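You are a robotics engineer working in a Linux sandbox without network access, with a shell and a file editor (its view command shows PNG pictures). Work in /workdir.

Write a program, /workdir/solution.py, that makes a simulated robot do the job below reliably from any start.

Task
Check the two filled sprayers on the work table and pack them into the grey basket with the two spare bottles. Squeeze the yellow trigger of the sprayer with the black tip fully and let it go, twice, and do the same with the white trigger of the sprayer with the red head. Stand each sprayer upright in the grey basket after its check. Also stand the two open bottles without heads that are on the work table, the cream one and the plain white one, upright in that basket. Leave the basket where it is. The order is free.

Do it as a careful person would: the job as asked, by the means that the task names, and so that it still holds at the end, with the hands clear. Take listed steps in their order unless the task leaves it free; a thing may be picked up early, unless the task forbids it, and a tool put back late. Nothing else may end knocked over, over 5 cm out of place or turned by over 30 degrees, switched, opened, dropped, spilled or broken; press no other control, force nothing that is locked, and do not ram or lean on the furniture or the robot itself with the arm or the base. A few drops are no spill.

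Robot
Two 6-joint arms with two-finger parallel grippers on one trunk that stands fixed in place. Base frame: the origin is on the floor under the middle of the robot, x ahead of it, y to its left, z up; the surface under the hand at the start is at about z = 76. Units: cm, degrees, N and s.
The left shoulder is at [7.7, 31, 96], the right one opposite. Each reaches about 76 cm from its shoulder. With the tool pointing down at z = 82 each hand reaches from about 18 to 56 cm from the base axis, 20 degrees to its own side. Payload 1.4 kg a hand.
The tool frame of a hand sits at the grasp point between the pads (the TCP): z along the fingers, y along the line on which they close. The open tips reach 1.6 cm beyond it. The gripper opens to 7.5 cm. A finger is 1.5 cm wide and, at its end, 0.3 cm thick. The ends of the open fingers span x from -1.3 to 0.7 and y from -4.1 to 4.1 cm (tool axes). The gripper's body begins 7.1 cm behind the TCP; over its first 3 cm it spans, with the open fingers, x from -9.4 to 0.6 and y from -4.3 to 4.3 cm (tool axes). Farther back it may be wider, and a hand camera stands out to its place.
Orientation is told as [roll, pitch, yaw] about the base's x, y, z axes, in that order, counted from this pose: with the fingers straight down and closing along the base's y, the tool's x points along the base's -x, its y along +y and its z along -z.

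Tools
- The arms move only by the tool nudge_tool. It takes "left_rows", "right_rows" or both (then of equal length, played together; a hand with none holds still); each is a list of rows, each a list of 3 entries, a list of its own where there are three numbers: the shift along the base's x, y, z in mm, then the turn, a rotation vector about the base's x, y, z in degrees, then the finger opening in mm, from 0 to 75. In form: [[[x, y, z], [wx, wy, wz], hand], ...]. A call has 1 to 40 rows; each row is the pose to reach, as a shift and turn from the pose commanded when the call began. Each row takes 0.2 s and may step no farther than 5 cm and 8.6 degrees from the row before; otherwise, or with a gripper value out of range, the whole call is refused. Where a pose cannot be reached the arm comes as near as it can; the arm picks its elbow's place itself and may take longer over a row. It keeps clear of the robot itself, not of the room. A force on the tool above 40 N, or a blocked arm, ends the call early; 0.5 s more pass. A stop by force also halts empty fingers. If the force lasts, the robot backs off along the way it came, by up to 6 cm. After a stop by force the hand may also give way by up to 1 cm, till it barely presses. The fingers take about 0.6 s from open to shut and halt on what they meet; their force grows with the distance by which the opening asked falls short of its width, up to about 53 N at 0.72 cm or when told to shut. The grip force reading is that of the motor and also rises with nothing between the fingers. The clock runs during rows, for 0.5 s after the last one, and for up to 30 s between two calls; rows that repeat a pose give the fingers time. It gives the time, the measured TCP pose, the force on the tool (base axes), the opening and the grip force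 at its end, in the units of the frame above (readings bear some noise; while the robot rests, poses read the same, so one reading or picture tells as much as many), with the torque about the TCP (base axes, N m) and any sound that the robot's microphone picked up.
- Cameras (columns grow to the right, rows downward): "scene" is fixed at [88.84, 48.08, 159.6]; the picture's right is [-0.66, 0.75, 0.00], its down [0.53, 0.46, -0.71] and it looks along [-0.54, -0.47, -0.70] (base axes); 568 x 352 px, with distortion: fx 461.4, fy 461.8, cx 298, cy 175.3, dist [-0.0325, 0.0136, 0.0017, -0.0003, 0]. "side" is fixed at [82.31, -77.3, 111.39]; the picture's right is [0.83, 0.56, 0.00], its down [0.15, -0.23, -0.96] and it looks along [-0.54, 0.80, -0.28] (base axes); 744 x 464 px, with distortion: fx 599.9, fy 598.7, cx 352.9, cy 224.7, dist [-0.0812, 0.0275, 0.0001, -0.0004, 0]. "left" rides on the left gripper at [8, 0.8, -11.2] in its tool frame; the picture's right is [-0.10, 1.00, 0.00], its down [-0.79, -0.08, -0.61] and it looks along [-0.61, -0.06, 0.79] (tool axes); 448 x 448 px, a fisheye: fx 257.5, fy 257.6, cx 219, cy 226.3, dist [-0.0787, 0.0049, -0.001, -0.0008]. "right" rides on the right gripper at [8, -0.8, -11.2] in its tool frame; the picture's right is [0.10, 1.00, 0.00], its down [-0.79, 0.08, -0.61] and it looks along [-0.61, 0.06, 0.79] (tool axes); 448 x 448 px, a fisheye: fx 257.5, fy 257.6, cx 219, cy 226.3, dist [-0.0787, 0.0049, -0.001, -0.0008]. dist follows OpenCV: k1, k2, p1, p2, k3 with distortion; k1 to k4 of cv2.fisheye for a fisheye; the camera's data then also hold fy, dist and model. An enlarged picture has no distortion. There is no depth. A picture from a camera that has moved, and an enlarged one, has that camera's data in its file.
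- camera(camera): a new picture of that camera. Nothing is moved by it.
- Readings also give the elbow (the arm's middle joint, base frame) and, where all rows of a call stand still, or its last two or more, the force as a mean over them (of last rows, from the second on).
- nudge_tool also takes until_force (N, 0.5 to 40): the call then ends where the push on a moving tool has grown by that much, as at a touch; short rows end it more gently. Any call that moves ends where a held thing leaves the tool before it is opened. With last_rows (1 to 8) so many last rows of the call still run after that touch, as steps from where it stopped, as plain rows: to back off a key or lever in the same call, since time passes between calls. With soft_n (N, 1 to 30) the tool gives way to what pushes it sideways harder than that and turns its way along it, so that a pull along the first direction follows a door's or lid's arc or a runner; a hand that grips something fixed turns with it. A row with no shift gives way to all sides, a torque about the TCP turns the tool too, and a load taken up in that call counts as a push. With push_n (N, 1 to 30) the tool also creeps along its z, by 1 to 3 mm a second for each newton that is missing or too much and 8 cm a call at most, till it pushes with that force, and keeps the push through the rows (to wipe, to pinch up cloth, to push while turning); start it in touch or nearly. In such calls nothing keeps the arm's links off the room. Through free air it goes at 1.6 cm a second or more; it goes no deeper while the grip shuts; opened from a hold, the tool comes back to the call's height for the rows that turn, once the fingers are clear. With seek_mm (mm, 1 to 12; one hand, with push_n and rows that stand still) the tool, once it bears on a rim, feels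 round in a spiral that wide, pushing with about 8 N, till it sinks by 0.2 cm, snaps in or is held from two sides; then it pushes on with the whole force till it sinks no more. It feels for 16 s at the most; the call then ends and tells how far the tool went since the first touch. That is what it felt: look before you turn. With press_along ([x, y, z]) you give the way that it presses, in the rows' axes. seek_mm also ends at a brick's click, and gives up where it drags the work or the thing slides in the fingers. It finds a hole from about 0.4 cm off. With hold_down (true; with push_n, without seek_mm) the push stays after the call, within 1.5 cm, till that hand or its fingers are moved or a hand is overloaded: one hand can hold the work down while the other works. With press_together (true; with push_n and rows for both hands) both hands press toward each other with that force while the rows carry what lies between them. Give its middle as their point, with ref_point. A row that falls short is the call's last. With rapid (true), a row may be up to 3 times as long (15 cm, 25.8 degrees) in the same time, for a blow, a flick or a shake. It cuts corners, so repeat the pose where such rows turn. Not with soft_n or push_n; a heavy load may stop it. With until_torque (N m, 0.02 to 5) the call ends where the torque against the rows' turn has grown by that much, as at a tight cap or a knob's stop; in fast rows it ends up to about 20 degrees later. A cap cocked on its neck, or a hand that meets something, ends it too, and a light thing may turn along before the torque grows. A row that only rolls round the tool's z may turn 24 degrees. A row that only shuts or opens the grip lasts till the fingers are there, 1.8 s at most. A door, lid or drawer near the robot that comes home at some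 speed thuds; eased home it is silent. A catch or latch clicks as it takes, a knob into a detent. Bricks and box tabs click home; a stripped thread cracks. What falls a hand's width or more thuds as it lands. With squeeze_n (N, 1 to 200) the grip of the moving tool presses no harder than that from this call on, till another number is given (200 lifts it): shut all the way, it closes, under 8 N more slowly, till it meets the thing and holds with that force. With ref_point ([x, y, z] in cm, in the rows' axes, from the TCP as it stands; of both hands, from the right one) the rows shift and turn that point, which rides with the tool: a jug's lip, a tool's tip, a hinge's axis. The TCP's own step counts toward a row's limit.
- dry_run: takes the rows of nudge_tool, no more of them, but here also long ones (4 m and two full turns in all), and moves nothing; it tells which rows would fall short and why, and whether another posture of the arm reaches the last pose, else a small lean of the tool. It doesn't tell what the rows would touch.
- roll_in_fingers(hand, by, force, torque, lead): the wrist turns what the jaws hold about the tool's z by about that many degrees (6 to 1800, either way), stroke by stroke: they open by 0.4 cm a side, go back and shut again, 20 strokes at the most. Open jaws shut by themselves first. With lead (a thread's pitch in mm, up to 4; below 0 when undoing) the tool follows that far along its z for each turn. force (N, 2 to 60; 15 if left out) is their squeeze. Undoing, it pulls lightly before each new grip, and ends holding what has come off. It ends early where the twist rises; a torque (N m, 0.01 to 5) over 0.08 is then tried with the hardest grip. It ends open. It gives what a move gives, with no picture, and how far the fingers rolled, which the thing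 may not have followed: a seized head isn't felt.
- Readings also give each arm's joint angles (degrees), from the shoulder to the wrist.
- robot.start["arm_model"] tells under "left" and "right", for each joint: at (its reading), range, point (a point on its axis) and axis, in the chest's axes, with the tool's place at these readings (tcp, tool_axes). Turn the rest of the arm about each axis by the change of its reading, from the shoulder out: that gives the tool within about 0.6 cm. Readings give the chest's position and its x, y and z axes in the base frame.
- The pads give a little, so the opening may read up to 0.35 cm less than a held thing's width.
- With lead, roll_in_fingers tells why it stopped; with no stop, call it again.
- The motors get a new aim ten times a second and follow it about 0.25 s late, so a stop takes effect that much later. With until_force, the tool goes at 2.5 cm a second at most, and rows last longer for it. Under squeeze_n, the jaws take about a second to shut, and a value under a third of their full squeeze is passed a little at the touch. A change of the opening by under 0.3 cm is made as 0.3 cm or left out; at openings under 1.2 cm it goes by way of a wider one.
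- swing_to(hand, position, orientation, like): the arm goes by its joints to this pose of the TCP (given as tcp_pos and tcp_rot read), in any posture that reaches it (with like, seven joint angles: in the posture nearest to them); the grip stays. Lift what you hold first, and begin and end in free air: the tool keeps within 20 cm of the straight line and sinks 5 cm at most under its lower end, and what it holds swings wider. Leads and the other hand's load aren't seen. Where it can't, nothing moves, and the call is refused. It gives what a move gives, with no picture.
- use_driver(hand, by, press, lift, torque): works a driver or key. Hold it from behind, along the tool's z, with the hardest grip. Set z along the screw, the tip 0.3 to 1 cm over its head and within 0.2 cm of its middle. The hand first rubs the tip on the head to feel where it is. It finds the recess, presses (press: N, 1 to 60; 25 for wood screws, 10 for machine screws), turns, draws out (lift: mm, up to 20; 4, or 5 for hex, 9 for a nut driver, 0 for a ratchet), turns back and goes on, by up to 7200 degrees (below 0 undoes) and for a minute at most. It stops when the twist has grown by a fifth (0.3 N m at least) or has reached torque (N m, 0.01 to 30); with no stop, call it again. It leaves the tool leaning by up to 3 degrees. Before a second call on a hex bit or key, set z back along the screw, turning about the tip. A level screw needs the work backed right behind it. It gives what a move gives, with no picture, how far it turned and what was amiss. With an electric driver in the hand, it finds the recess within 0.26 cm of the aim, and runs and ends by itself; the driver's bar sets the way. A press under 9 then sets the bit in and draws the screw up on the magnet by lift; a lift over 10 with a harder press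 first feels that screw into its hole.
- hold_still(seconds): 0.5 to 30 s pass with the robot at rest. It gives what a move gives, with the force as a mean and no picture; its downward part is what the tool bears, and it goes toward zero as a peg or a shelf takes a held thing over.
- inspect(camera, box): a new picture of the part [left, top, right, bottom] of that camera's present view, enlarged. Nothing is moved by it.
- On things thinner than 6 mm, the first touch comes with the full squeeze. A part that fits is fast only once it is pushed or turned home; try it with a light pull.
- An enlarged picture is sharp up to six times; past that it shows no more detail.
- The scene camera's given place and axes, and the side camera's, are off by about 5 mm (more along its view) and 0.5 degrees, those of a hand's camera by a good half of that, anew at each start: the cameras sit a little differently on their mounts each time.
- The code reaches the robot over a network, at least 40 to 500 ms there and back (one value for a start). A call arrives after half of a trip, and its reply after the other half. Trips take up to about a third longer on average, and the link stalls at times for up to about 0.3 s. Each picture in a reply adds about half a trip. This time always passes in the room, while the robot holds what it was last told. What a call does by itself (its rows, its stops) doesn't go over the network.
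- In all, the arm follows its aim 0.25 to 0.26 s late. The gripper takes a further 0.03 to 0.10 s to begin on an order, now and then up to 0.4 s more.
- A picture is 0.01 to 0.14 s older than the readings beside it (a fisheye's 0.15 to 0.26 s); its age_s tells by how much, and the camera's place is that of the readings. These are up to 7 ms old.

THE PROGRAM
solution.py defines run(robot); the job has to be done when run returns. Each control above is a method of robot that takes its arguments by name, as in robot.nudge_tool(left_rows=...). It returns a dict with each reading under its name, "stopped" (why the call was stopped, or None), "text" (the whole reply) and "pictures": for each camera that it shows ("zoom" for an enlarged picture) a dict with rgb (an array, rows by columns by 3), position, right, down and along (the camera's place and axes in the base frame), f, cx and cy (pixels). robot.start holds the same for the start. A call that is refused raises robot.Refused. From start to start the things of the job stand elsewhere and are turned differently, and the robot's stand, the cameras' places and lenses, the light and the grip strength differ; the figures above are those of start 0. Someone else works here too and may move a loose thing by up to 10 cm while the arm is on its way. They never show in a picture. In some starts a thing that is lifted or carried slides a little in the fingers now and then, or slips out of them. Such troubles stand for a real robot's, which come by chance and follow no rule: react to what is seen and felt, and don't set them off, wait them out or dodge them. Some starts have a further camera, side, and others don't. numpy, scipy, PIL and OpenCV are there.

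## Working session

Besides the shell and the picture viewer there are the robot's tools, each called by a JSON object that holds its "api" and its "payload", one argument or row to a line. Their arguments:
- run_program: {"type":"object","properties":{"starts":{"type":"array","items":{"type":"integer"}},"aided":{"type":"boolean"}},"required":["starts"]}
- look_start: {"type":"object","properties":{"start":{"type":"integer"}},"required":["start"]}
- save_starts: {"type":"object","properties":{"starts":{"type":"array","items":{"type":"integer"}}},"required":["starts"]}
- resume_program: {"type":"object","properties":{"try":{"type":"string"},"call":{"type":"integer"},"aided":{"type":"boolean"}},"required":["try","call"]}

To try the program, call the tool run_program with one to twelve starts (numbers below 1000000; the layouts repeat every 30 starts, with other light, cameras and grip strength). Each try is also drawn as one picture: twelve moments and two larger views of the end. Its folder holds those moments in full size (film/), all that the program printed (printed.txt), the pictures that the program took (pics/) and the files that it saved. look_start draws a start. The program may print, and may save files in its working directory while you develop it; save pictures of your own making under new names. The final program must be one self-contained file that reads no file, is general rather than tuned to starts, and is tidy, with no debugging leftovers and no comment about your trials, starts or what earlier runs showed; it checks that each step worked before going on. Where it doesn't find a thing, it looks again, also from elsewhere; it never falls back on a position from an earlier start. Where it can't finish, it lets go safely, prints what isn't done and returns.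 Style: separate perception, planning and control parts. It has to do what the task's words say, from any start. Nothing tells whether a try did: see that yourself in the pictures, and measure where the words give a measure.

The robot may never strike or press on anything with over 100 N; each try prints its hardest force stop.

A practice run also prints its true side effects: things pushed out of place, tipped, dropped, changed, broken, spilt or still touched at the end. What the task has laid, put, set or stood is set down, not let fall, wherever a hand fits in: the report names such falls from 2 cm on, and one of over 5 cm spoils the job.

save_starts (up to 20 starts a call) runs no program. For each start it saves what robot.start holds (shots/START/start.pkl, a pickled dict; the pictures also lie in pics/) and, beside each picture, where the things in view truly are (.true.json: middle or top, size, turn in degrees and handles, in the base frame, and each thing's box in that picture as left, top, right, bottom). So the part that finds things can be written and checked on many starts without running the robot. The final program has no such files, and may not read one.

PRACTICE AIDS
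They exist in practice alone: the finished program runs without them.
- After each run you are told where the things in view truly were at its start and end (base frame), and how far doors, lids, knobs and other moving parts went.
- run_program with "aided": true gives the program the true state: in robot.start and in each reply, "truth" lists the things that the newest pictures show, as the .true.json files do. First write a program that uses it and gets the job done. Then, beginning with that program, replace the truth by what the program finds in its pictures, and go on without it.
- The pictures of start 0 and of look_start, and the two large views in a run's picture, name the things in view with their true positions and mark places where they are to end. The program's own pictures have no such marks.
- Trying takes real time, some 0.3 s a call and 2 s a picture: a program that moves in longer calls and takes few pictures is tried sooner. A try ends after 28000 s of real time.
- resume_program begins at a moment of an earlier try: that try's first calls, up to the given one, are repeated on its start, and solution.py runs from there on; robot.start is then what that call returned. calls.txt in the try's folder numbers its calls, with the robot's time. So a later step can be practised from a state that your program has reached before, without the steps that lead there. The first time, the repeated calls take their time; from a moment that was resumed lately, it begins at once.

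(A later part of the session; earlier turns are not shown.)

```bash
cd /workdir && cat src/p0_head.py src/p1_shapes.py src/p1b_arm.py
```

```text
"""Check two trigger sprayers and stand them, with two spare bottles, in a basket.

Lengths are in cm and poses are 4 x 4 matrices in the robot's base frame.
The file has five parts: geometry, shapes, perception, planning and control.
"""
import collections
import itertools

import cv2
import numpy as np
from scipy.linalg import block_diag
from scipy.sparse.csgraph import dijkstra
from scipy.spatial.transform import Rotation

TABLE_Z = 76.0
HANDS = ("left", "right")
UP = np.array([0.0, 0.0, 1.0])


# ---------------------------------------------------------------------------
# Geometry
# ---------------------------------------------------------------------------

TOOL_DOWN = np.diag([-1.0, 1.0, -1.0])


def pose(rotation=None, position=(0.0, 0.0, 0.0)):
    T = np.eye(4)
    if rotation is not None:
        T[:3, :3] = rotation
    T[:3, 3] = position
    return T


def inverse(T):
    return np.linalg.inv(T)


def transform(T, points):
    return np.asarray(points, float) @ T[:3, :3].T + T[:3, 3]


def shifted(T, shift):
    return pose(T[:3, :3], T[:3, 3] + shift)


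def turn(vector):
    return Rotation.from_rotvec(vector).as_matrix()


def turn_between(A, B):
    """Rotation vector, in base axes, that takes pose A to pose B."""
    return Rotation.from_matrix(B[:3, :3] @ A[:3, :3].T).as_rotvec()


def nudges(steps, pivot):
    """For each step, the pose that turns by step[3:] about pivot and shifts by step[:3]."""
    poses = np.tile(np.eye(4), (len(steps), 1, 1))
    poses[:, :3, :3] = turn(steps[:, 3:])
    poses[:, :3, 3] = pivot - poses[:, :3, :3] @ pivot + steps[:, :3]
    return poses


def on_table(x, y, heading=0.0, z=TABLE_Z):
    return pose(turn(UP * heading), (x, y, z))


def heading_of(T):
    return np.arctan2(T[1, 0], T[0, 0])


def tilt_of(T):
    return np.degrees(np.arccos(np.clip(T[2, 2], -1, 1)))


def wrap(angle):
    return (angle + np.pi) % (2 * np.pi) - np.pi


def unit(v):
    return v / np.maximum(np.linalg.norm(v, axis=-1, keepdims=True), 1e-9)


def raised(poses, height):
    return pose(position=height * UP) @ poses


def between(A, B, shares):
    """Poses on the straight ways from the poses A to the poses B: ways by shares by 4 by 4."""
    turns = Rotation.from_matrix(B[:, :3, :3] @ np.swapaxes(A[:, :3, :3], 1, 2)).as_rotvec()
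    partial = turn((turns[:, None] * shares[:, None]).reshape(-1, 3)).reshape(len(A), -1, 3, 3)
    poses = np.repeat(A[:, None], len(shares), axis=1)
    poses[..., :3, :3] = partial @ poses[..., :3, :3]
    poses[..., :3, 3] += (B - A)[:, None, :3, 3] * shares[:, None]
    return poses


def separation(A, B):
    """How far apart poses are, a turn counting as the way of a point 15 cm out."""
    cosine = ((A[..., :3, :3] * B[..., :3, :3]).sum((-1, -2)) - 1) / 2
    return np.hypot(np.linalg.norm((A - B)[..., :3, 3], axis=-1), 15 * np.arccos(np.clip(cosine, -1, 1)))


def spread(shift, angle):
    """How far a frame may be off, as a map from six numbers of unit size to a shift and a turn."""
    return np.diag(np.r_[np.full(3, shift), np.radians(np.full(3, angle))])


def table_spread(shift, angle):
    return spread((shift, shift, 0), (0, 0, angle))


def tool_axes(pitch, heading):
    """Tool leaning by pitch from straight down towards heading (both in degrees)."""
    return Rotation.from_euler("xyz", [0, -pitch, heading], degrees=True).as_matrix() @ TOOL_DOWN


# ---------------------------------------------------------------------------
# Shapes
# ---------------------------------------------------------------------------
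# A thing's own frame has its origin in the middle of its foot and z up.
# A sprayer sprays along x; the basket's long side lies along x.

PALE, GREY, RED, YELLOW, DARK = range(5)

BODY_PROFILE = [(3.73, 0.0), (4.01, 0.24), (4.58, 6.2), (4.63, 6.83), (4.47, 7.19), (1.98, 9.52)]
NECK_PROFILE = [(2.07, 9.62), (1.62, 13.95)]
MOUTH_PROFILE = [(1.32, 13.9), (1.27, 15.5)]
COLLAR_PROFILE = [(1.58, 14.1), (1.68, 15.25), (1.5, 15.83)]
STEM_PROFILE = [(1.1, 15.8), (0.88, 16.97)]
NOZZLE_PROFILE = [(0.67, 0.08), (0.65, 1.08), (0.26, 1.27)]
HEAD_SIDES = [[(-0.97, 16.84), (1.01, 17.02), (1.46, 17.87), (-1.13, 18.43)],
              [(-1.15, 18.6), (1.38, 17.89), (4.52, 19.48), (3.98, 20.79)]]
TAIL_TOP = [(0.12, 19.44), (-1.16, 19.18), (-2.4, 18.42), (-3.65, 17.31)]
TAIL_UNDERSIDE = [(0.04, 19.25), (-1.14, 18.98), (-2.32, 18.2), (-3.67, 17.05)]
TRIGGER_FRONT = [(3.64, 18.91), (3.67, 16.95), (4.32, 14.95), (5.19, 13.26)]
TRIGGER_BACK = [(2.61, 18.4), (2.61, 16.83), (3.57, 14.79), (4.74, 13.21)]
TRIGGER_PIVOT = np.array([3.2, 0.0, 18.9])
TRIGGER_TRAVEL = 20.0

# Basket sections: half length, half width, corner radius, height.
BASKET_WALL = [(14.36, 9.86, 2.67, 0.0), (15.0, 10.74, 3.59, 0.84), (16.1, 11.9, 4.4, 8.6)]
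BASKET_LIP = [(16.72, 12.5, 4.95, 8.95), (16.76, 12.54, 4.95, 9.18), (16.5, 12.3, 4.6, 9.3)]
BASKET_HANDLE = [(16.6, 6.39, 8.96), (16.72, 3.33, 9.97), (16.69, 0.96, 10.7)]
BASKET_FLOOR = (13.8, 9.6, 0.3)

# Outline of a finger as its own hand's camera sees it (tool axes, y from the pad's face).
FINGER_OUTLINE = np.array([
    [-6.32, 0.75, -2.74], [-4.53, 0.22, -3.04], [-1.71, 0.02, 0.06], [-0.43, 0.03, 1.54],
    [0.49, 0.07, 1.56], [0.61, 0.21, 1.57], [0.59, 0.69, -0.98], [0.61, 0.76, -1.32],
    [0.62, 1.18, -2.35], [0.65, 1.53, -3.28]])


class Part:
    """A convex piece of a thing. Its outline shows in front of pieces of a lower layer."""

    def __init__(self, points, tone, layer=0, weight=1.0):
        self.points = np.asarray(points, float)
        self.tone, self.layer, self.weight = tone, layer, weight


def lathe(profile, steps):
    angle = np.arange(steps) * 2 * np.pi / steps
    return np.vstack([np.c_[r * np.cos(angle), r * np.sin(angle), np.full(steps, z)]
                      for r, z in profile])


def slab(side, half_width):
    return np.array([[x, s * half_width, z] for x, z in side for s in (-1, 1)])


def strip(front, back, half_width):
    return [slab(front[i:i + 2] + back[i:i + 2], half_width) for i in range(len(front) - 1)]


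def rounded_rectangle(a, b, r, z):
    """A closed ring of points, with some along the straight sides as well."""
    t = np.linspace(0, np.pi / 2, 6)
    quarter = np.vstack([[[a, (b - r) / 3]],
                         np.c_[a - r + r * np.cos(t), b - r + r * np.sin(t)],
                         [[(a - r) * k / 5, b] for k in (3, 1)]])
    half = np.vstack([quarter, quarter[::-1] * [-1, 1]])
    ring = np.vstack([half, -half])
    return np.c_[ring, np.full(len(ring), z)]


def bottle_parts():
    return [Part(lathe(BODY_PROFILE, 32), PALE), Part(lathe(NECK_PROFILE, 24), PALE)]


def spare_parts():
    return bottle_parts() + [Part(lathe(MOUTH_PROFILE, 20), PALE)]


def trigger_parts(tone, angle=0.0):
    R = turn([0, np.radians(angle), 0])
    return [Part((points - TRIGGER_PIVOT) @ R.T + TRIGGER_PIVOT, tone, 1)
            for points in strip(TRIGGER_FRONT, TRIGGER_BACK, 0.6)]


def head_parts(shell, trim, tip):
    nozzle = lathe(NOZZLE_PROFILE, 12) @ turn([0, np.radians(68.3), 0]).T + [4.3, 0, 20.1]
    shells = ([lathe(STEM_PROFILE, 16)] + [slab(side, 0.87) for side in HEAD_SIDES]
              + strip(TAIL_TOP, TAIL_UNDERSIDE, 0.7))
    return ([Part(lathe(COLLAR_PROFILE, 24), trim, 1), Part(nozzle, tip, 2)]
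            + [Part(points, shell, 2) for points in shells])


def basket_parts():
    wall = np.vstack([rounded_rectangle(*section) for section in BASKET_WALL])
    lip = np.vstack([rounded_rectangle(*section) for section in BASKET_LIP])
    handle = np.array([[x - inset, s * y, z] for x, y, z in BASKET_HANDLE
                       for s in (-1, 1) for inset in (0, 0.6)])
    return [Part(wall, GREY, 0, 0.3), Part(lip, GREY, 1),
            Part(handle, GREY, 1, 0.5), Part(handle * [-1, 1, 1], GREY, 1, 0.5)]


def basket_panels():
    """The basket's wall as small convex pieces, which hide what is behind them."""
    low, high = rounded_rectangle(*BASKET_WALL[0]), rounded_rectangle(*BASKET_LIP[1])
    ends = np.abs(high[:, 0]) > 16
    high[ends, 2] += np.clip(1.6 - 0.2 * np.abs(high[ends, 1]), 0, None)
    return [np.array([low[i - 1], low[i], high[i - 1], high[i]]) for i in range(len(low))]


def gripper_pieces(width):
    """Convex pieces of a gripper that its own camera sees (tool axes)."""
    tip = np.array([[0.7, 0, 1.6], [-0.5, 0, 1.6], [0.7, 0.3, 1.6], [0.7, 0, -1.3],
                    [0.7, 0.8, -1.3], [-3.5, 0, -1.3]])
    root = np.array([[0.7, 0, -1.3], [0.7, 0.8, -1.3], [-3.5, 0, -1.3], [0.7, 1.7, -3.6],
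                     [-9, 0.4, -3.8], [0.7, 1.7, -6.3], [-9, 0.4, -6.3], [0.7, 0, -6.3]])
    pieces = [(piece + [0, width / 2, 0]) * [1, s, 1] for piece in (tip, root) for s in (-1, 1)]
    body = [[x, y, z] for x in (0.8, -9.4) for y in (-4.5, -2, 0, 2, 4.5) for z in (-6.0, -10.5)]
    return pieces + [np.array(body)]


def convex_distance(coordinates, faces):
    """Distance to a convex region, a little short near its corners; faces are (normal, offset)."""
    return np.max([sum(n * c for n, c in zip(normal, coordinates) if n) - offset
                   for *normal, offset in faces], axis=0)


def bottle_distance(points, with_head):
    x, y, z = np.moveaxis(points, -1, 0)
    around = (np.hypot(x, y), z)
    body = convex_distance(around, [(0, -1, 0), (1, -0.096, 3.98), (1, 0, 4.6), (0.68, 0.73, 8.3)])
    neck = convex_distance(around, [(0, -1, -7), (1, 0.1, 3.05), (0, 1, 15.8), (0.7, 0.7, 12.1)])
    distance = np.minimum(body, neck)
    if with_head:
        beside = np.maximum(np.abs(y) - 0.87, 0)
        head = convex_distance((x, z), [(-1, 0, 3.7), (1, 0, 5.6), (0, 1, 21.1), (0, -1, -15.8),
                                        (-0.37, 0.93, 18.3), (-0.7, 0.7, 14.7)])
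        trigger = convex_distance((x, z), [(-1, 0, -2.5), (1, 0, 5.3), (0, 1, 18), (0, -1, -13.1)])
        distance = np.minimum(distance, np.hypot(np.maximum(np.minimum(head, trigger), 0), beside))
    return distance


def rectangle_distance(x, y, a, b, r):
    """Signed distance to a rounded rectangle, negative inside."""
    u, v = np.abs(x) - a + r, np.abs(y) - b + r
    return np.hypot(np.maximum(u, 0), np.maximum(v, 0)) + np.minimum(np.maximum(u, v), 0) - r


def basket_distance(points):
    x, y, z = np.moveaxis(points, -1, 0)
    flare = np.clip(z / 9.0, 0, 1) * 1.7
    across = rectangle_distance(x, y, 14.6 + flare, 10.35 + flare, 3.0 + flare)
    rim = 9.3 + np.clip(2.0 - 0.25 * np.abs(y), 0, 1.4)
    return np.hypot(np.maximum(np.abs(across) - 0.4, 0), np.maximum(z - rim, 0))


class Frame:
    """A pose, given in its parent frame or else in the base frame."""

    def __init__(self, T, parent=None):
        self.T, self.parent = T, parent
        self.pivot = np.zeros(3)

    def world(self):
        return self.T if self.parent is None else self.parent.world() @ self.T

    def chain(self):
        return [self] + ([] if self.parent is None else self.parent.chain())

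    def step_from(self, T):
        """The shift of the pivot and the turn, in its own axes, that took the frame here from T."""
        change = inverse(T) @ self.T
        return np.r_[transform(change, self.pivot) - self.pivot, turn_between(np.eye(4), change)]

    def attach(self, parent):
        T = self.world()
        self.T, self.parent = (T if parent is None else inverse(parent.world()) @ T), parent


class Thing(Frame):
    """Something on the table. Its pose means nothing while found is False."""
    has_head = False
    radius = 5.6

    def __init__(self, name, parts):
        super().__init__(on_table(0, 0))
        self.name, self.parts = name, parts
        self.found = False

    def position(self):
        return self.world()[:3, 3]

    def pieces(self):
        return [part.points for part in self.parts]

    def distance(self, points, T=None):
        local = transform(inverse(self.world() if T is None else T), points)
        return self.local_distance(local)


class Basket(Thing):
    radius = 19.0

    def __init__(self):
        super().__init__("grey basket", basket_parts())

    def pieces(self):
        return basket_panels()

    def local_distance(self, points):
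        return basket_distance(points)

    def holds(self, position):
        x, y, _ = transform(inverse(self.T), position)
        return rectangle_distance(x, y, *BASKET_FLOOR[:2], 2.5) < 0


class Bottle(Thing):
    def __init__(self, name, parts=None):
        super().__init__(name, parts or spare_parts())

    def local_distance(self, points):
        return bottle_distance(points, self.has_head)


class Sprayer(Bottle):
    has_head = True

    def __init__(self, name, shell, trim, tip):
        self.fixed_parts = bottle_parts() + head_parts(shell, trim, tip)
        super().__init__(name, self.fixed_parts + trigger_parts(trim))
        self.trim = trim
        self.squeezes = 0

    def show_trigger(self, angle):
        self.angle = angle  # DEV
        self.parts = self.fixed_parts + trigger_parts(self.trim, angle)




# Balls (x, y, z, radius) that enclose the gripper in tool axes; a finger's y counts from its pad.
FINGER_BALLS = np.array([[0.1, 0.2, 0.9, 0.8], [-0.7, 0.3, -0.7, 1.3], [-1.4, 0.5, -3.2, 2.0],
                         [-4.8, 0.5, -4.2, 1.8], [-8.0, 0.5, -4.9, 1.6]])
GRIPPER_BALLS = np.array([[x, y, -8.0, 2.8] for x in (-1.5, -4.4, -7.3) for y in (-2.3, 2.3)]
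                         + [[-4.4, 0, z, 3.4] for z in (-12.0, -15.5, -19.0)]
                         + [[1.0, 0, -12.5, 1.6], [4.5, 0, -12.5, 1.6], [8.5, 0, -12.0, 2.6]])
WRIST_IN_TOOL = np.array([-4.4, 0.0, -16.6])
UPPER_ARM, FOREARM, WRIST_LINK = 26.4, 25.22, 7.4
FOREARM_CRANK = 13.76
JOINT_LIMITS = np.array([[-120, 120], [-88, 118], [2, 175], [-88, 88], [-88, 88], [-118, 118]])
FULL_WIDTH = 7.5
# The usual error of each joint, then of the place and the turn of the arm's base.
USUAL_OFFSETS = np.r_[np.radians([0.4, 0.5, 0.4, 2.6, 1.8, 2.1]), [0.8] * 3, np.radians([0.4] * 3)]
HAND_PLAY = spread(0.2, 0.5)


def carried(poses, balls):
    """The balls as they lie at each of many poses."""
    centres = balls[:, :3] @ np.swapaxes(poses[:, :3, :3], 1, 2) + poses[:, None, :3, 3]
    return np.concatenate([centres, np.tile(balls[:, 3:], (len(poses), 1, 1))], -1)


class Arm:
    """An arm: the tool's pose as read, the hand where it truly is, and what it holds.

    The hand's error is put down to offsets of the joints and of the arm's base,
    which are learnt from what the hand's camera sees.
    """

    def __init__(self, name):
        self.name = name
        self.side = 1 if name == "left" else -1
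        self.base = np.array([6.0, 30.0 * self.side, 96.0])
        self.reading = Frame(np.eye(4))
        self.hand = Frame(np.eye(4), self.reading)
        self.width = FULL_WIDTH
        self.load = None
        self.sightings = []
        self.offsets, self.covariance = np.zeros(12), np.eye(12)
        self.remainder = np.zeros(6)

    def tool(self):
        return self.hand.world()

    def move_to(self, reading):
        self.reading.T, self.hand.T = reading, self.errors(reading[None])[0]

    def readings_for(self, tools):
        return tools @ inverse(self.errors(tools @ inverse(self.hand.T)))

    def effects(self, readings):
        """The hand's shift and turn (tool axes) for each offset of its usual size."""
        _, points, axes = self.skeleton(readings)
        R = readings[:, :3, :3]
        joints = np.dstack([np.cross(axes, readings[:, None, :3, 3] - points) @ R, axes @ R])
        base = np.hstack([np.dstack([R, 0 * R]),
                          np.dstack([np.cross(np.eye(3), readings[:, None, :3, 3] - self.base) @ R, R])])
        return np.hstack([joints, base]) * USUAL_OFFSETS[:, None]

    def errors(self, readings):
        steps = self.offsets @ self.effects(readings)
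        if self.sightings:
            nearness = np.exp(-(separation(readings, self.sightings[-1][0]) / 25) ** 2)
            steps += nearness[:, None] * self.remainder
        return nudges(steps, np.zeros(3))

    def doubt(self):
        """How far the hand may be from where it is thought to be."""
        effects = self.effects(self.reading.T[None])[0]
        return np.linalg.cholesky(effects.T @ self.covariance @ effects + (1.5 * HAND_PLAY) ** 2)

    def learn(self):
        """Take the hand's present error as seen."""
        self.sightings = [seen for seen in self.sightings if separation(seen[0], self.reading.T) > 8]
        self.sightings.append((self.reading.T, self.hand.step_from(np.eye(4))))
        readings, errors = map(np.array, zip(*self.sightings))
        effects = self.effects(readings)
        weighted = np.hstack(effects @ inverse(HAND_PLAY))
        self.covariance = inverse(weighted @ weighted.T + np.eye(12))
        self.offsets = self.covariance @ weighted @ (errors @ inverse(HAND_PLAY)).ravel()
        self.remainder = errors[-1] - self.offsets @ effects[-1]

    def take(self, bottle):
        bottle.pivot = transform(inverse(bottle.T), self.tool()[:3, 3])
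        bottle.attach(self.hand)
        self.load = bottle

    def leave(self, height):
        """Note that the load now stands upright on a surface at that height."""
        bottle, self.load = self.load, None
        T = bottle.world()
        bottle.T = on_table(*T[:2, 3], heading_of(T), height)
        bottle.parent, bottle.pivot = None, np.zeros(3)

    def lose(self):
        """Note that the load has gone from the hand."""
        bottle = self.load
        self.leave(TABLE_Z)
        bottle.found = False

    def bearing(self, position):
        return np.degrees(np.arctan2(position[1] - self.base[1], position[0] - self.base[0]))

    def skeleton(self, readings):
        """For many poses: the room left to the limits (cm), and a point and axis for each joint."""
        x, y, z = np.moveaxis(readings[:, :3, :3], 2, 0)
        wrist = readings[:, :3, :3] @ WRIST_IN_TOOL + readings[:, :3, 3]
        out = unit((wrist - self.base) * [1, 1, 0])
        across = np.cross(UP, out)
        pitch = np.arctan2((z * out).sum(1), -z[:, 2])
        link = np.sin(pitch)[:, None] * out - np.cos(pitch)[:, None] * UP
        shoulder, knuckle = self.base + 2.0 * out, wrist - WRIST_LINK * link
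        span = np.linalg.norm(knuckle - shoulder, axis=1)
        bend = np.arccos(np.clip((span ** 2 - UPPER_ARM ** 2 - FOREARM ** 2)
                                 / (2 * UPPER_ARM * FOREARM), -1, 1))
        lean = (np.arctan2(((knuckle - shoulder) * out).sum(1), (knuckle - shoulder)[:, 2])
                - np.arctan2(FOREARM * np.sin(bend), UPPER_ARM + FOREARM * np.cos(bend)))
        joints = np.degrees([np.arctan2(out[:, 1], out[:, 0]), lean, bend,
                             np.pi - pitch - lean - bend, np.arcsin((z * across).sum(1)),
                             np.arctan2(-(x * across).sum(1), (y * across).sum(1))]).T
        joints += [0, 0, FOREARM_CRANK, -FOREARM_CRANK, 0, 0]
        play = np.minimum(joints - JOINT_LIMITS[:, 0], JOINT_LIMITS[:, 1] - joints).min(1)
        elbow = shoulder + UPPER_ARM * (np.sin(lean)[:, None] * out + np.cos(lean)[:, None] * UP)
        return (np.minimum(play / 3, UPPER_ARM + FOREARM - span),
                np.stack([shoulder - 2.0 * out, shoulder, elbow, knuckle, wrist, wrist], 1),
                np.stack([0 * out + UP, across, across, across, np.cross(link, across), z], 1))

    def postures(self, tools, sag=0.0):
        """For many true tool poses: the room left to the limits and the links' balls.

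        sag is how much higher the arm has to be sent to hold such a pose.
        """
        room, points, axes = self.skeleton(raised(self.readings_for(tools), sag))
        _, shoulder, elbow, knuckle, wrist, _ = np.moveaxis(points - sag * UP, 1, 0)
        centres = ([shoulder + (elbow - shoulder) * k / 4 for k in range(4)]
                   + [elbow + (knuckle - elbow) * k / 4 for k in range(5)] + [wrist + 4.0 * axes[:, 4]])
        return room, np.dstack([np.stack(centres, 1), np.full((len(tools), len(centres)), 4.2)])

    def gripper_balls(self, tools, width):
        finger = FINGER_BALLS + [0, width / 2, 0, 0]
        return carried(tools, np.vstack([finger, finger * [1, -1, 1, 1], GRIPPER_BALLS]))

    def balls(self):
        tool = self.tool()[None]
        return np.vstack([self.postures(tool)[1][0], self.gripper_balls(tool, self.width)[0]])
```

```bash
cd /workdir && cat src/p2_perception.py
```

```text
# ---------------------------------------------------------------------------
# Perception: outlines of the known shapes are searched for and fitted to edges
# ---------------------------------------------------------------------------

WORK_AREA = (np.array([22.0, -54.0]), np.array([82.0, 54.0]))


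def sigmoid(x):
    return 0.5 + 0.5 * np.tanh(x / 2)


def camera_pose(data):
    axes = np.column_stack([data["right"], data["down"], data["along"]])
    return pose(Rotation.from_matrix(axes).as_matrix(), data["position"])


class Camera(Frame):
    """A lens at a pose; hand is the frame that it rides on, if any."""

    def __init__(self, data, hand=None):
        super().__init__(camera_pose(data))
        self.hand = hand
        self.attach(hand)
        self.nominal = self.T.copy()
        self.focal = np.array([data["f"], data.get("fy", data["f"])])
        self.centre = np.array([data["cx"], data["cy"]])
        self.fisheye = data.get("model") == "fisheye"
        self.dist = np.r_[data.get("dist", []), np.zeros(5)][:5]
        self.wood = None

    def to_pixels(self, local):
        x, y, z = np.moveaxis(local, -1, 0)
        k = self.dist
        if self.fisheye:
            r = np.hypot(x, y)
            angle = np.minimum(np.arctan2(r, z), 1.4)
            a2 = angle * angle
            gain = angle * (1 + a2 * (k[0] + a2 * (k[1] + a2 * (k[2] + a2 * k[3])))) / (r + 1e-9)
            u, v = x * gain, y * gain
        else:
            depth = np.maximum(z, 0.6 * np.hypot(x, y) + 1e-9)
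            x, y = x / depth, y / depth
            r2 = x * x + y * y
            gain = 1 + r2 * (k[0] + r2 * (k[1] + r2 * k[4]))
            u = x * gain + 2 * k[2] * x * y + k[3] * (r2 + 2 * x * x)
            v = y * gain + k[2] * (r2 + 2 * y * y) + 2 * k[3] * x * y
        return np.stack([u, v], -1) * self.focal + self.centre

    def project(self, points):
        return self.to_pixels(transform(inverse(self.world()), points))

    def position(self):
        return self.world()[:3, 3]


class Picture:
    """One picture, as colour features and as maps of how much each pixel looks like each tone."""

    def __init__(self, camera, rgb):
        self.camera = camera
        self.rgb = rgb  # DEV
        self.size = np.array(rgb.shape[1::-1])
        smooth = np.moveaxis(cv2.GaussianBlur(rgb.astype(np.float32), (0, 0), 0.8), -1, 0)
        r, g, b = np.log(smooth + 8)
        light = (r + g + b) / 3
        self.features = np.dstack([0.5 * light, r - b, 1.2 * (r - g)])
        r, g, b = np.log(smooth + 3)
        rows, columns = np.indices(rgb.shape[:2])
        self.blind = np.zeros(rgb.shape[:2], bool)
        if camera.fisheye:
            radius = np.hypot(columns - camera.centre[0], rows - camera.centre[1])
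            self.blind = radius > 0.88 * camera.focal[0]
        self.blind[:3] = self.blind[-3:] = self.blind[:, :3] = self.blind[:, -3:] = True
        if camera.wood is None:
            camera.wood = self._table_colour(r - g, g - b)
        redness, yellowness = r - g - camera.wood[0], g - b - camera.wood[1]
        red = sigmoid((redness - 0.42) / 0.08)
        yellow = sigmoid((yellowness - 3 * redness - 0.55) / 0.12) * sigmoid((yellowness + 0.1) / 0.1)
        plain = sigmoid((-0.36 - redness - yellowness) / 0.07) * (1 - red)
        dark = sigmoid((np.percentile(light, 80) - 1.25 - light) / 0.12)
        in_shade = 0.65 * dark if camera.fisheye else 0.0
        self.tones = np.stack([plain * (1 - dark), *np.maximum([plain, red, yellow], in_shade),
                               dark * (1 - red)])
        self.sketches = {}

    def _table_colour(self, redness, yellowness):
        grid = np.mgrid[36:80:0.5, -36:50:0.5, TABLE_Z:TABLE_Z + 1].reshape(3, -1).T
        at = self.index(self.camera.project(grid))
        colours = np.c_[redness[at], yellowness[at]][~self.blind[at]]
        warmth = colours.sum(1)
        return np.median(colours[warmth > 0.7 * np.percentile(warmth, 90)], axis=0)

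    def index(self, pixels):
        at = np.clip(pixels + 0.5, 0, self.size - 1).astype(np.intp)
        return at[..., 1], at[..., 0]

    def sketch(self, owner, pieces=(), balls=()):
        """Note how far away owner is at each pixel that it covers."""
        eye = self.camera.position()
        shapes = []
        for piece in pieces:
            outline = cv2.convexHull(np.round(self.camera.project(piece)).astype(np.int32))
            shapes.append((np.linalg.norm(piece.mean(0) - eye), outline, piece.mean(0)))
        for *centre, radius in balls:
            distance = np.linalg.norm(centre - eye)
            size = int(self.camera.focal[0] * (radius + 0.7) / max(distance, radius + 1))
            u, v = np.round(self.camera.project(centre)).astype(int)
            circle = cv2.ellipse2Poly((int(u), int(v)), (size, size), 0, 0, 360, 30)
            shapes.append((distance - radius, circle, centre))
        depth = np.full(self.blind.shape, np.inf, np.float32)
        ahead = self.camera.world()[:3, 2]
        for distance, outline, centre in sorted(shapes, key=lambda shape: -shape[0]):
            if unit(centre - eye) @ ahead > 0.3:
                cv2.fillConvexPoly(depth, outline, float(distance))
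        self.sketches[owner] = cv2.erode(depth, np.ones((5, 5)))

    def free_depth(self, thing):
        """Up to what distance the view of thing is free, at each pixel."""
        depth = np.where(self.blind, 0, np.inf).astype(np.float32)
        for owner, other in self.sketches.items():
            if owner is not thing:
                depth = np.minimum(depth, other)
        return depth


class Outline:
    """Points along the outline of a shape as seen from one camera, with outward normals."""

    def __init__(self, parts, T, camera, spacing):
        eye = camera.position()
        clouds = [transform(T, part.points) for part in parts]
        ahead = unit(np.vstack(clouds).mean(0) - eye)
        across = unit(np.cross(ahead, [0.3, 0.2, 1.0]))
        axes = np.array([across, np.cross(ahead, across), ahead])

        def flatten(points):
            local = (points - eye) @ axes.T
            return local[:, :2] / np.maximum(local[:, 2:], 0.5)

        loops = [cloud[cv2.convexHull(np.float32(1000 * flatten(cloud)), returnPoints=False)[:, 0]]
                 for cloud in clouds]
        points, tangents, owner = [], [], []
        for k, loop in enumerate(loops):
            sides = np.roll(loop, -1, 0) - loop
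            seen_length = np.linalg.norm(np.cross(sides, unit(loop - eye)), axis=1) + 1e-9
            along = np.r_[0, np.cumsum(seen_length)]
            marks = np.arange(spacing / 2, along[-1], spacing)
            i = np.searchsorted(along, marks) - 1
            points.append(loop[i] + sides[i] * ((marks - along[i]) / seen_length[i])[:, None])
            tangents.append(sides[i])
            owner.append(np.full(len(i), k))
        points, tangents, owner = np.vstack(points), np.vstack(tangents), np.concatenate(owner)
        layers = np.array([part.layer for part in parts])[owner]
        flat, keep = flatten(points), np.ones(len(points), bool)
        for k, loop in enumerate(loops):
            corners = flatten(loop)
            sides = np.roll(corners, -1, 0) - corners
            outward = unit(np.c_[sides[:, 1], -sides[:, 0]])
            beyond = (flat @ outward.T - (corners * outward).sum(1)).max(1)
            keep &= (beyond > 1 / camera.focal[0]) | (owner == k) | (layers > parts[k].layer)
        self.points = points[keep]
        self.normals = unit(np.cross(tangents[keep], self.points - eye))
        self.tones = np.array([part.tone for part in parts])[owner[keep]]
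        self.weights = np.array([part.weight for part in parts])[owner[keep]]


def evidence(picture, outline, free, placements, slack):
    """Compare the picture with the outline at many placements (maps into camera axes).

    Returns, for each, the support found and the share of the outline that is in view.
    """
    camera = picture.camera
    distance = np.linalg.norm(outline.points - camera.position(), axis=1)
    step = outline.normals * np.maximum(slack, 1.6 * distance / camera.focal[0])[:, None]
    turns, shifts = np.swapaxes(placements[:, :3, :3], 1, 2), placements[:, None, :3, 3]
    local = (outline.points - step) @ turns + shifts
    inner = picture.index(camera.to_pixels(local))
    outer = picture.index(camera.to_pixels((outline.points + step) @ turns + shifts))
    reach = np.linalg.norm(local, axis=-1) - 2.0
    seen = ((free[inner] > reach) & (free[outer] > reach)) * outline.weights
    like_inner = picture.tones[(outline.tones,) + inner]
    like_outer = picture.tones[(outline.tones,) + outer]
    contrast = np.linalg.norm(picture.features[inner] - picture.features[outer], axis=-1)
    stands_out = np.maximum(1 - like_outer, 0.7 * np.clip((contrast - 0.03) / 0.1, 0, 1))
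    support = like_inner * stands_out - 0.6 * (1 - like_inner)
    total = max(outline.weights.sum(), 1e-6)
    return (support * seen).sum(-1) / total, seen.sum(-1) / total


def match(pictures, thing, parts=None, T=None, slack=0.25):
    """How well thing fits at its pose (at most 1), and how many whole outlines that rests on."""
    support = seen = 0.0
    for picture in pictures:
        camera = picture.camera
        outline = Outline(parts or thing.parts, thing.world() if T is None else T, camera, 0.5)
        found = evidence(picture, outline, picture.free_depth(thing),
                         inverse(camera.world())[None], slack)
        support, seen = support + found[0][0], seen + found[1][0]
    return support / max(seen, 0.05), seen


def scan(pictures, thing, parts, poses, slack, spacing):
    """The support that all pictures give to each of many poses that differ by a shift."""
    total = np.zeros(len(poses))
    keys = np.c_[np.floor(poses[:, :2, 3] / 8), np.round(poses[:, :2, :3].reshape(-1, 6), 3)]
    _, tile_of = np.unique(keys + 0.0, axis=0, return_inverse=True)
    for picture in pictures:
        free, to_camera = picture.free_depth(thing), inverse(picture.camera.world())
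        for tile in range(tile_of.max() + 1):
            members = np.flatnonzero(tile_of.ravel() == tile)
            middle = pose(poses[members[0], :3, :3], poses[members, :3, 3].mean(0))
            outline = Outline(parts, middle, picture.camera, spacing)
            placements = to_camera @ poses[members] @ inverse(middle)
            total[members] += evidence(picture, outline, free, placements, slack)[0]
    return total


def table_poses(low, high, step, headings=(0.0,)):
    xs, ys = (np.arange(low[k], high[k] + step / 2, step) for k in (0, 1))
    spots = np.stack(np.meshgrid(xs, ys), -1).reshape(-1, 2)
    poses = np.repeat([on_table(0, 0, heading) for heading in headings], len(spots), axis=0)
    poses[:, :2, 3] = np.tile(spots, (len(headings), 1))
    return poses


def poses_near(T, reach, step, turns=(0.0,)):
    return table_poses(T[:2, 3] - reach, T[:2, 3] + reach, step, heading_of(T) + np.radians(turns))


def peaks(poses, scores, count, apart):
    best = []
    for i in np.argsort(-scores):
        if all(np.linalg.norm(poses[i, :3, 3] - T[:3, 3]) > apart for T in best):
            best.append(poses[i])
            if len(best) == count:
                break
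    return best


def search_basket(pictures, basket):
    rim = basket.parts[1:2]
    poses = table_poses(WORK_AREA[0] + [6, 30], WORK_AREA[1] - [8, 30], 1.5,
                        np.radians(np.arange(0, 180, 7.5)))
    poses = np.concatenate([poses_near(T, 1.5, 0.5, np.arange(-6, 7, 2)) for T in
                            peaks(poses, scan(pictures, basket, rim, poses, 0.9, 2.5), 3, 3.0)])
    return poses[scan(pictures, basket, basket.parts, poses, 0.35, 1.2).argmax()]


def search_bottle(pictures, bottle, others, low, high):
    """The best upright pose between the corners low and high that is clear of the others."""
    round_parts = bottle.parts[:3]
    poses = table_poses(low, high, 1.0)
    for other in others:
        if isinstance(other, Bottle):
            poses = poses[np.linalg.norm(poses[:, :3, 3] - other.position(), axis=1) > 8.0]
        else:
            poses = poses[other.distance(poses[:, :3, 3] + 6.5 * UP) > 3.0]
    if not len(poses):
        return None
    candidates = []
    for T in peaks(poses, scan(pictures, bottle, round_parts, poses, 0.6, 1.2), 5, 4.0):
        near = poses_near(T, 1.0, 0.25)
        T = near[scan(pictures, bottle, round_parts, near, 0.25, 0.7).argmax()]
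        if bottle.has_head:
            near = poses_near(T, 0.3, 0.3, np.arange(0, 360, 10))
            heads = scan(pictures, bottle, bottle.parts[2:], near, 0.3, 0.5)
            T = near[heads.argmax()]
        fit, seen = match(pictures, bottle, T=T)
        candidates.append((fit * seen + (heads.max() if bottle.has_head else 0), T))
    return max(candidates, key=lambda candidate: candidate[0])[1]


def find_edges(picture, points, normals, tones, reach):
    """Along each normal, the offset in pixels to the likeliest edge, its weight, and
    how the offset depends on the point's position."""
    camera = picture.camera
    pixels = camera.project(points)
    slopes = np.stack([(camera.project(points + 0.01 * axis) - pixels) / 0.01
                       for axis in np.eye(3)], -1)
    tangents = np.cross(normals, points - camera.position())
    along = unit(np.einsum("nij,nj->ni", slopes, tangents))
    outward = np.c_[along[:, 1], -along[:, 0]]
    outward *= np.sign(np.einsum("ni,nij,nj->n", outward, slopes, normals))[:, None]
    steps = np.arange(-reach - 2, reach + 3)
    line = pixels[:, None] + outward[:, None] * steps[None, :, None]
    profile = sum(cv2.remap(picture.features, np.float32(line + side * along[:, None]), None,
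                            cv2.INTER_LINEAR) for side in (-1.2, 0, 1.2)) / 3
    strength = np.linalg.norm(profile[:, 2:] - profile[:, :-2], axis=-1)
    before, here, after = strength[:, :-2], strength[:, 1:-1], strength[:, 2:]
    like = picture.tones[(tones[:, None],) + picture.index(line)]
    plausible = 0.15 + like[:, :-4] * (1.3 - 0.6 * like[:, 4:])
    score = (np.minimum(here, 0.2 + 0.1 * here) * (here >= before) * (here >= after) * plausible
             * np.exp(-0.5 * (steps[2:-2] / (0.7 * reach)) ** 2))
    best = (np.arange(len(points)), score.argmax(1))
    bend = np.minimum(before[best] - 2 * here[best] + after[best], -1e-6)
    offsets = steps[2:-2][best[1]] + np.clip(0.5 * (before[best] - after[best]) / bend, -0.5, 0.5)
    weights = (np.clip((here[best] - 0.015) / 0.08, 0, 1) * np.minimum(plausible[best], 1)
               * (score[best] > 0))
    return offsets, weights, np.einsum("ni,nij->nj", outward, slopes)


def adjust(measure, spreads, reaches, expected=None):
    """Move the frames in spreads until the measured edge offsets vanish, as far as is likely.

    measure(reach) yields (thing, camera, points, offsets, weights, slopes).
    expected gives the likeliest pose of frames that have already been moved from it.
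    """
    frames = list(spreads)
    sigma = block_diag(*spreads.values())
    moved = np.linalg.pinv(sigma) @ np.concatenate(
        [frame.step_from((expected or {}).get(frame, frame.T)) for frame in frames])
    for reach in reaches:
        rows, offsets, weights = [], [], []
        for thing, camera, points, offset, weight, slopes in measure(reach):
            block = np.zeros((len(points), len(sigma)))
            for k, frame in enumerate(frames):
                sign = (frame in thing.chain()) - (frame in camera.chain())
                if sign:
                    T = frame.world()
                    lever = np.cross(points - transform(T, frame.pivot), slopes)
                    block[:, 6 * k:6 * k + 6] = sign * np.c_[slopes @ T[:3, :3], lever @ T[:3, :3]]
            rows.append(block @ sigma)
            offsets.append(offset)
            weights.append(weight)
        if not rows:
            return
        J, offsets, weights = np.vstack(rows), np.concatenate(offsets), np.concatenate(weights)
        step = np.zeros(len(sigma))
        for scale in np.array([1.0, 0.6, 0.4, 0.3, 0.3]) * reach:
            weighted = J.T * (weights / (1 + ((offsets - J @ step) / scale) ** 2))
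            step = np.linalg.solve(weighted @ J + np.eye(len(sigma)), weighted @ offsets - moved)
        moved += step
        for frame, change in zip(frames, (sigma @ step).reshape(-1, 6)):
            frame.T = frame.T @ nudges(change[None], frame.pivot)[0]


def fit_outlines(pictures, things, spreads, reaches, expected=None):
    """Fit the outlines of things to all pictures at once."""
    free = {(picture, thing): picture.free_depth(thing) for picture in pictures for thing in things}

    def measure(reach):
        for (picture, thing), depth in free.items():
            camera = picture.camera
            distance = np.linalg.norm(thing.position() + 10 * UP - camera.position())
            outline = Outline(thing.parts, thing.world(), camera,
                              max(0.25, 4 * distance / camera.focal[0]))
            at = picture.index(camera.project(outline.points))
            seen = depth[at] > np.linalg.norm(outline.points - camera.position(), axis=1) - 2.0
            if seen.sum() > 5:
                points = outline.points[seen]
                offsets, weights, slopes = find_edges(picture, points, outline.normals[seen],
                                                      outline.tones[seen], reach)
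                yield thing, camera, points, offsets, weights * outline.weights[seen] / 3, slopes

    adjust(measure, spreads, reaches, expected)


def fit_camera_mount(picture, width):
    """Correct where a hand's camera sits on its hand, from the outline of the open fingers."""
    camera = picture.camera
    side = np.repeat(np.arange(9), [4, 6, 6, 3, 1, 6, 5, 4, 4])
    share = np.concatenate([(np.arange(n) + 0.5) / n for n in np.bincount(side)])[:, None]

    def measure(reach):
        for sign in (1, -1):
            corners = transform(camera.hand.world(),
                                (FINGER_OUTLINE + [0, width / 2, 0]) * [1, sign, 1])
            tangents = corners[side + 1] - corners[side]
            points = corners[side] + tangents * share
            normals = sign * unit(np.cross(tangents, points - camera.position()))
            offsets, weights, slopes = find_edges(picture, points, normals,
                                                  np.full(len(side), DARK), reach)
            yield camera.hand, camera, points, offsets, 2 * weights, slopes

    adjust(measure, {camera: spread(0.3, 0.25)}, (14, 10, 7, 5, 3, 2, 2))


def aim_hand(picture, things, limit):
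    """Turn the hand's frame about its camera, by up to limit degrees, to bring things into line."""
    camera = picture.camera
    pans = np.radians(np.arange(-limit, limit + 0.1, 1.0))
    rolls = np.radians(np.arange(-limit, limit + 0.1, limit / 3))
    turns = np.tile(np.eye(4), (len(pans) ** 2 * len(rolls), 1, 1))
    turns[:, :3, :3] = turn(list(itertools.product(pans, pans, rolls)))
    placements = turns @ inverse(camera.world())
    total = sum(evidence(picture, Outline(thing.parts[:3], thing.world(), camera, 1.5),
                         picture.free_depth(thing), placements, 0.8)[0]
                * (2 if isinstance(thing, Basket) else 1) for thing in things)
    camera.hand.T = camera.hand.T @ camera.T @ inverse(turns[total.argmax()]) @ inverse(camera.T)


def shake(frame, sigma, pictures, things, rng=np.random.default_rng(0)):
    """Try many poses of frame, up to a few sigma off, and go on from the one that fits best."""
    steps, centre = rng.normal(size=(900, 6)), np.zeros(6)
    start = frame.world()
    views = [(picture, thing, picture.free_depth(thing),
              Outline(thing.parts, thing.world(), picture.camera, 0.12 * thing.radius))
             for picture in pictures for thing in things
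             if (frame in thing.chain()) != (frame in picture.camera.chain())]
    views = [view for view in views
             if evidence(view[0], view[3], view[2], inverse(view[0].camera.world())[None], 0.3)[1] > 0.15]
    for size in (1.2, 0.7, 0.4, 0.2):
        tries = np.vstack([centre, centre + size * steps])
        moves = start @ nudges(tries @ sigma.T, frame.pivot) @ inverse(start)
        scores = -0.008 * (tries ** 2).sum(1)
        for picture, thing, free, outline in views:
            placements = inverse(picture.camera.world()) @ (moves if frame in thing.chain() else inverse(moves))
            distance = np.linalg.norm(thing.position() + 10 * UP - picture.camera.position())
            scores += evidence(picture, outline, free, placements, 0.4 * size)[0] * min(1, 25 / distance)
        centre = tries[np.argsort(-scores)[:5]].mean(0)
    frame.T = frame.T @ nudges(centre[None] @ sigma.T, frame.pivot)[0]
```

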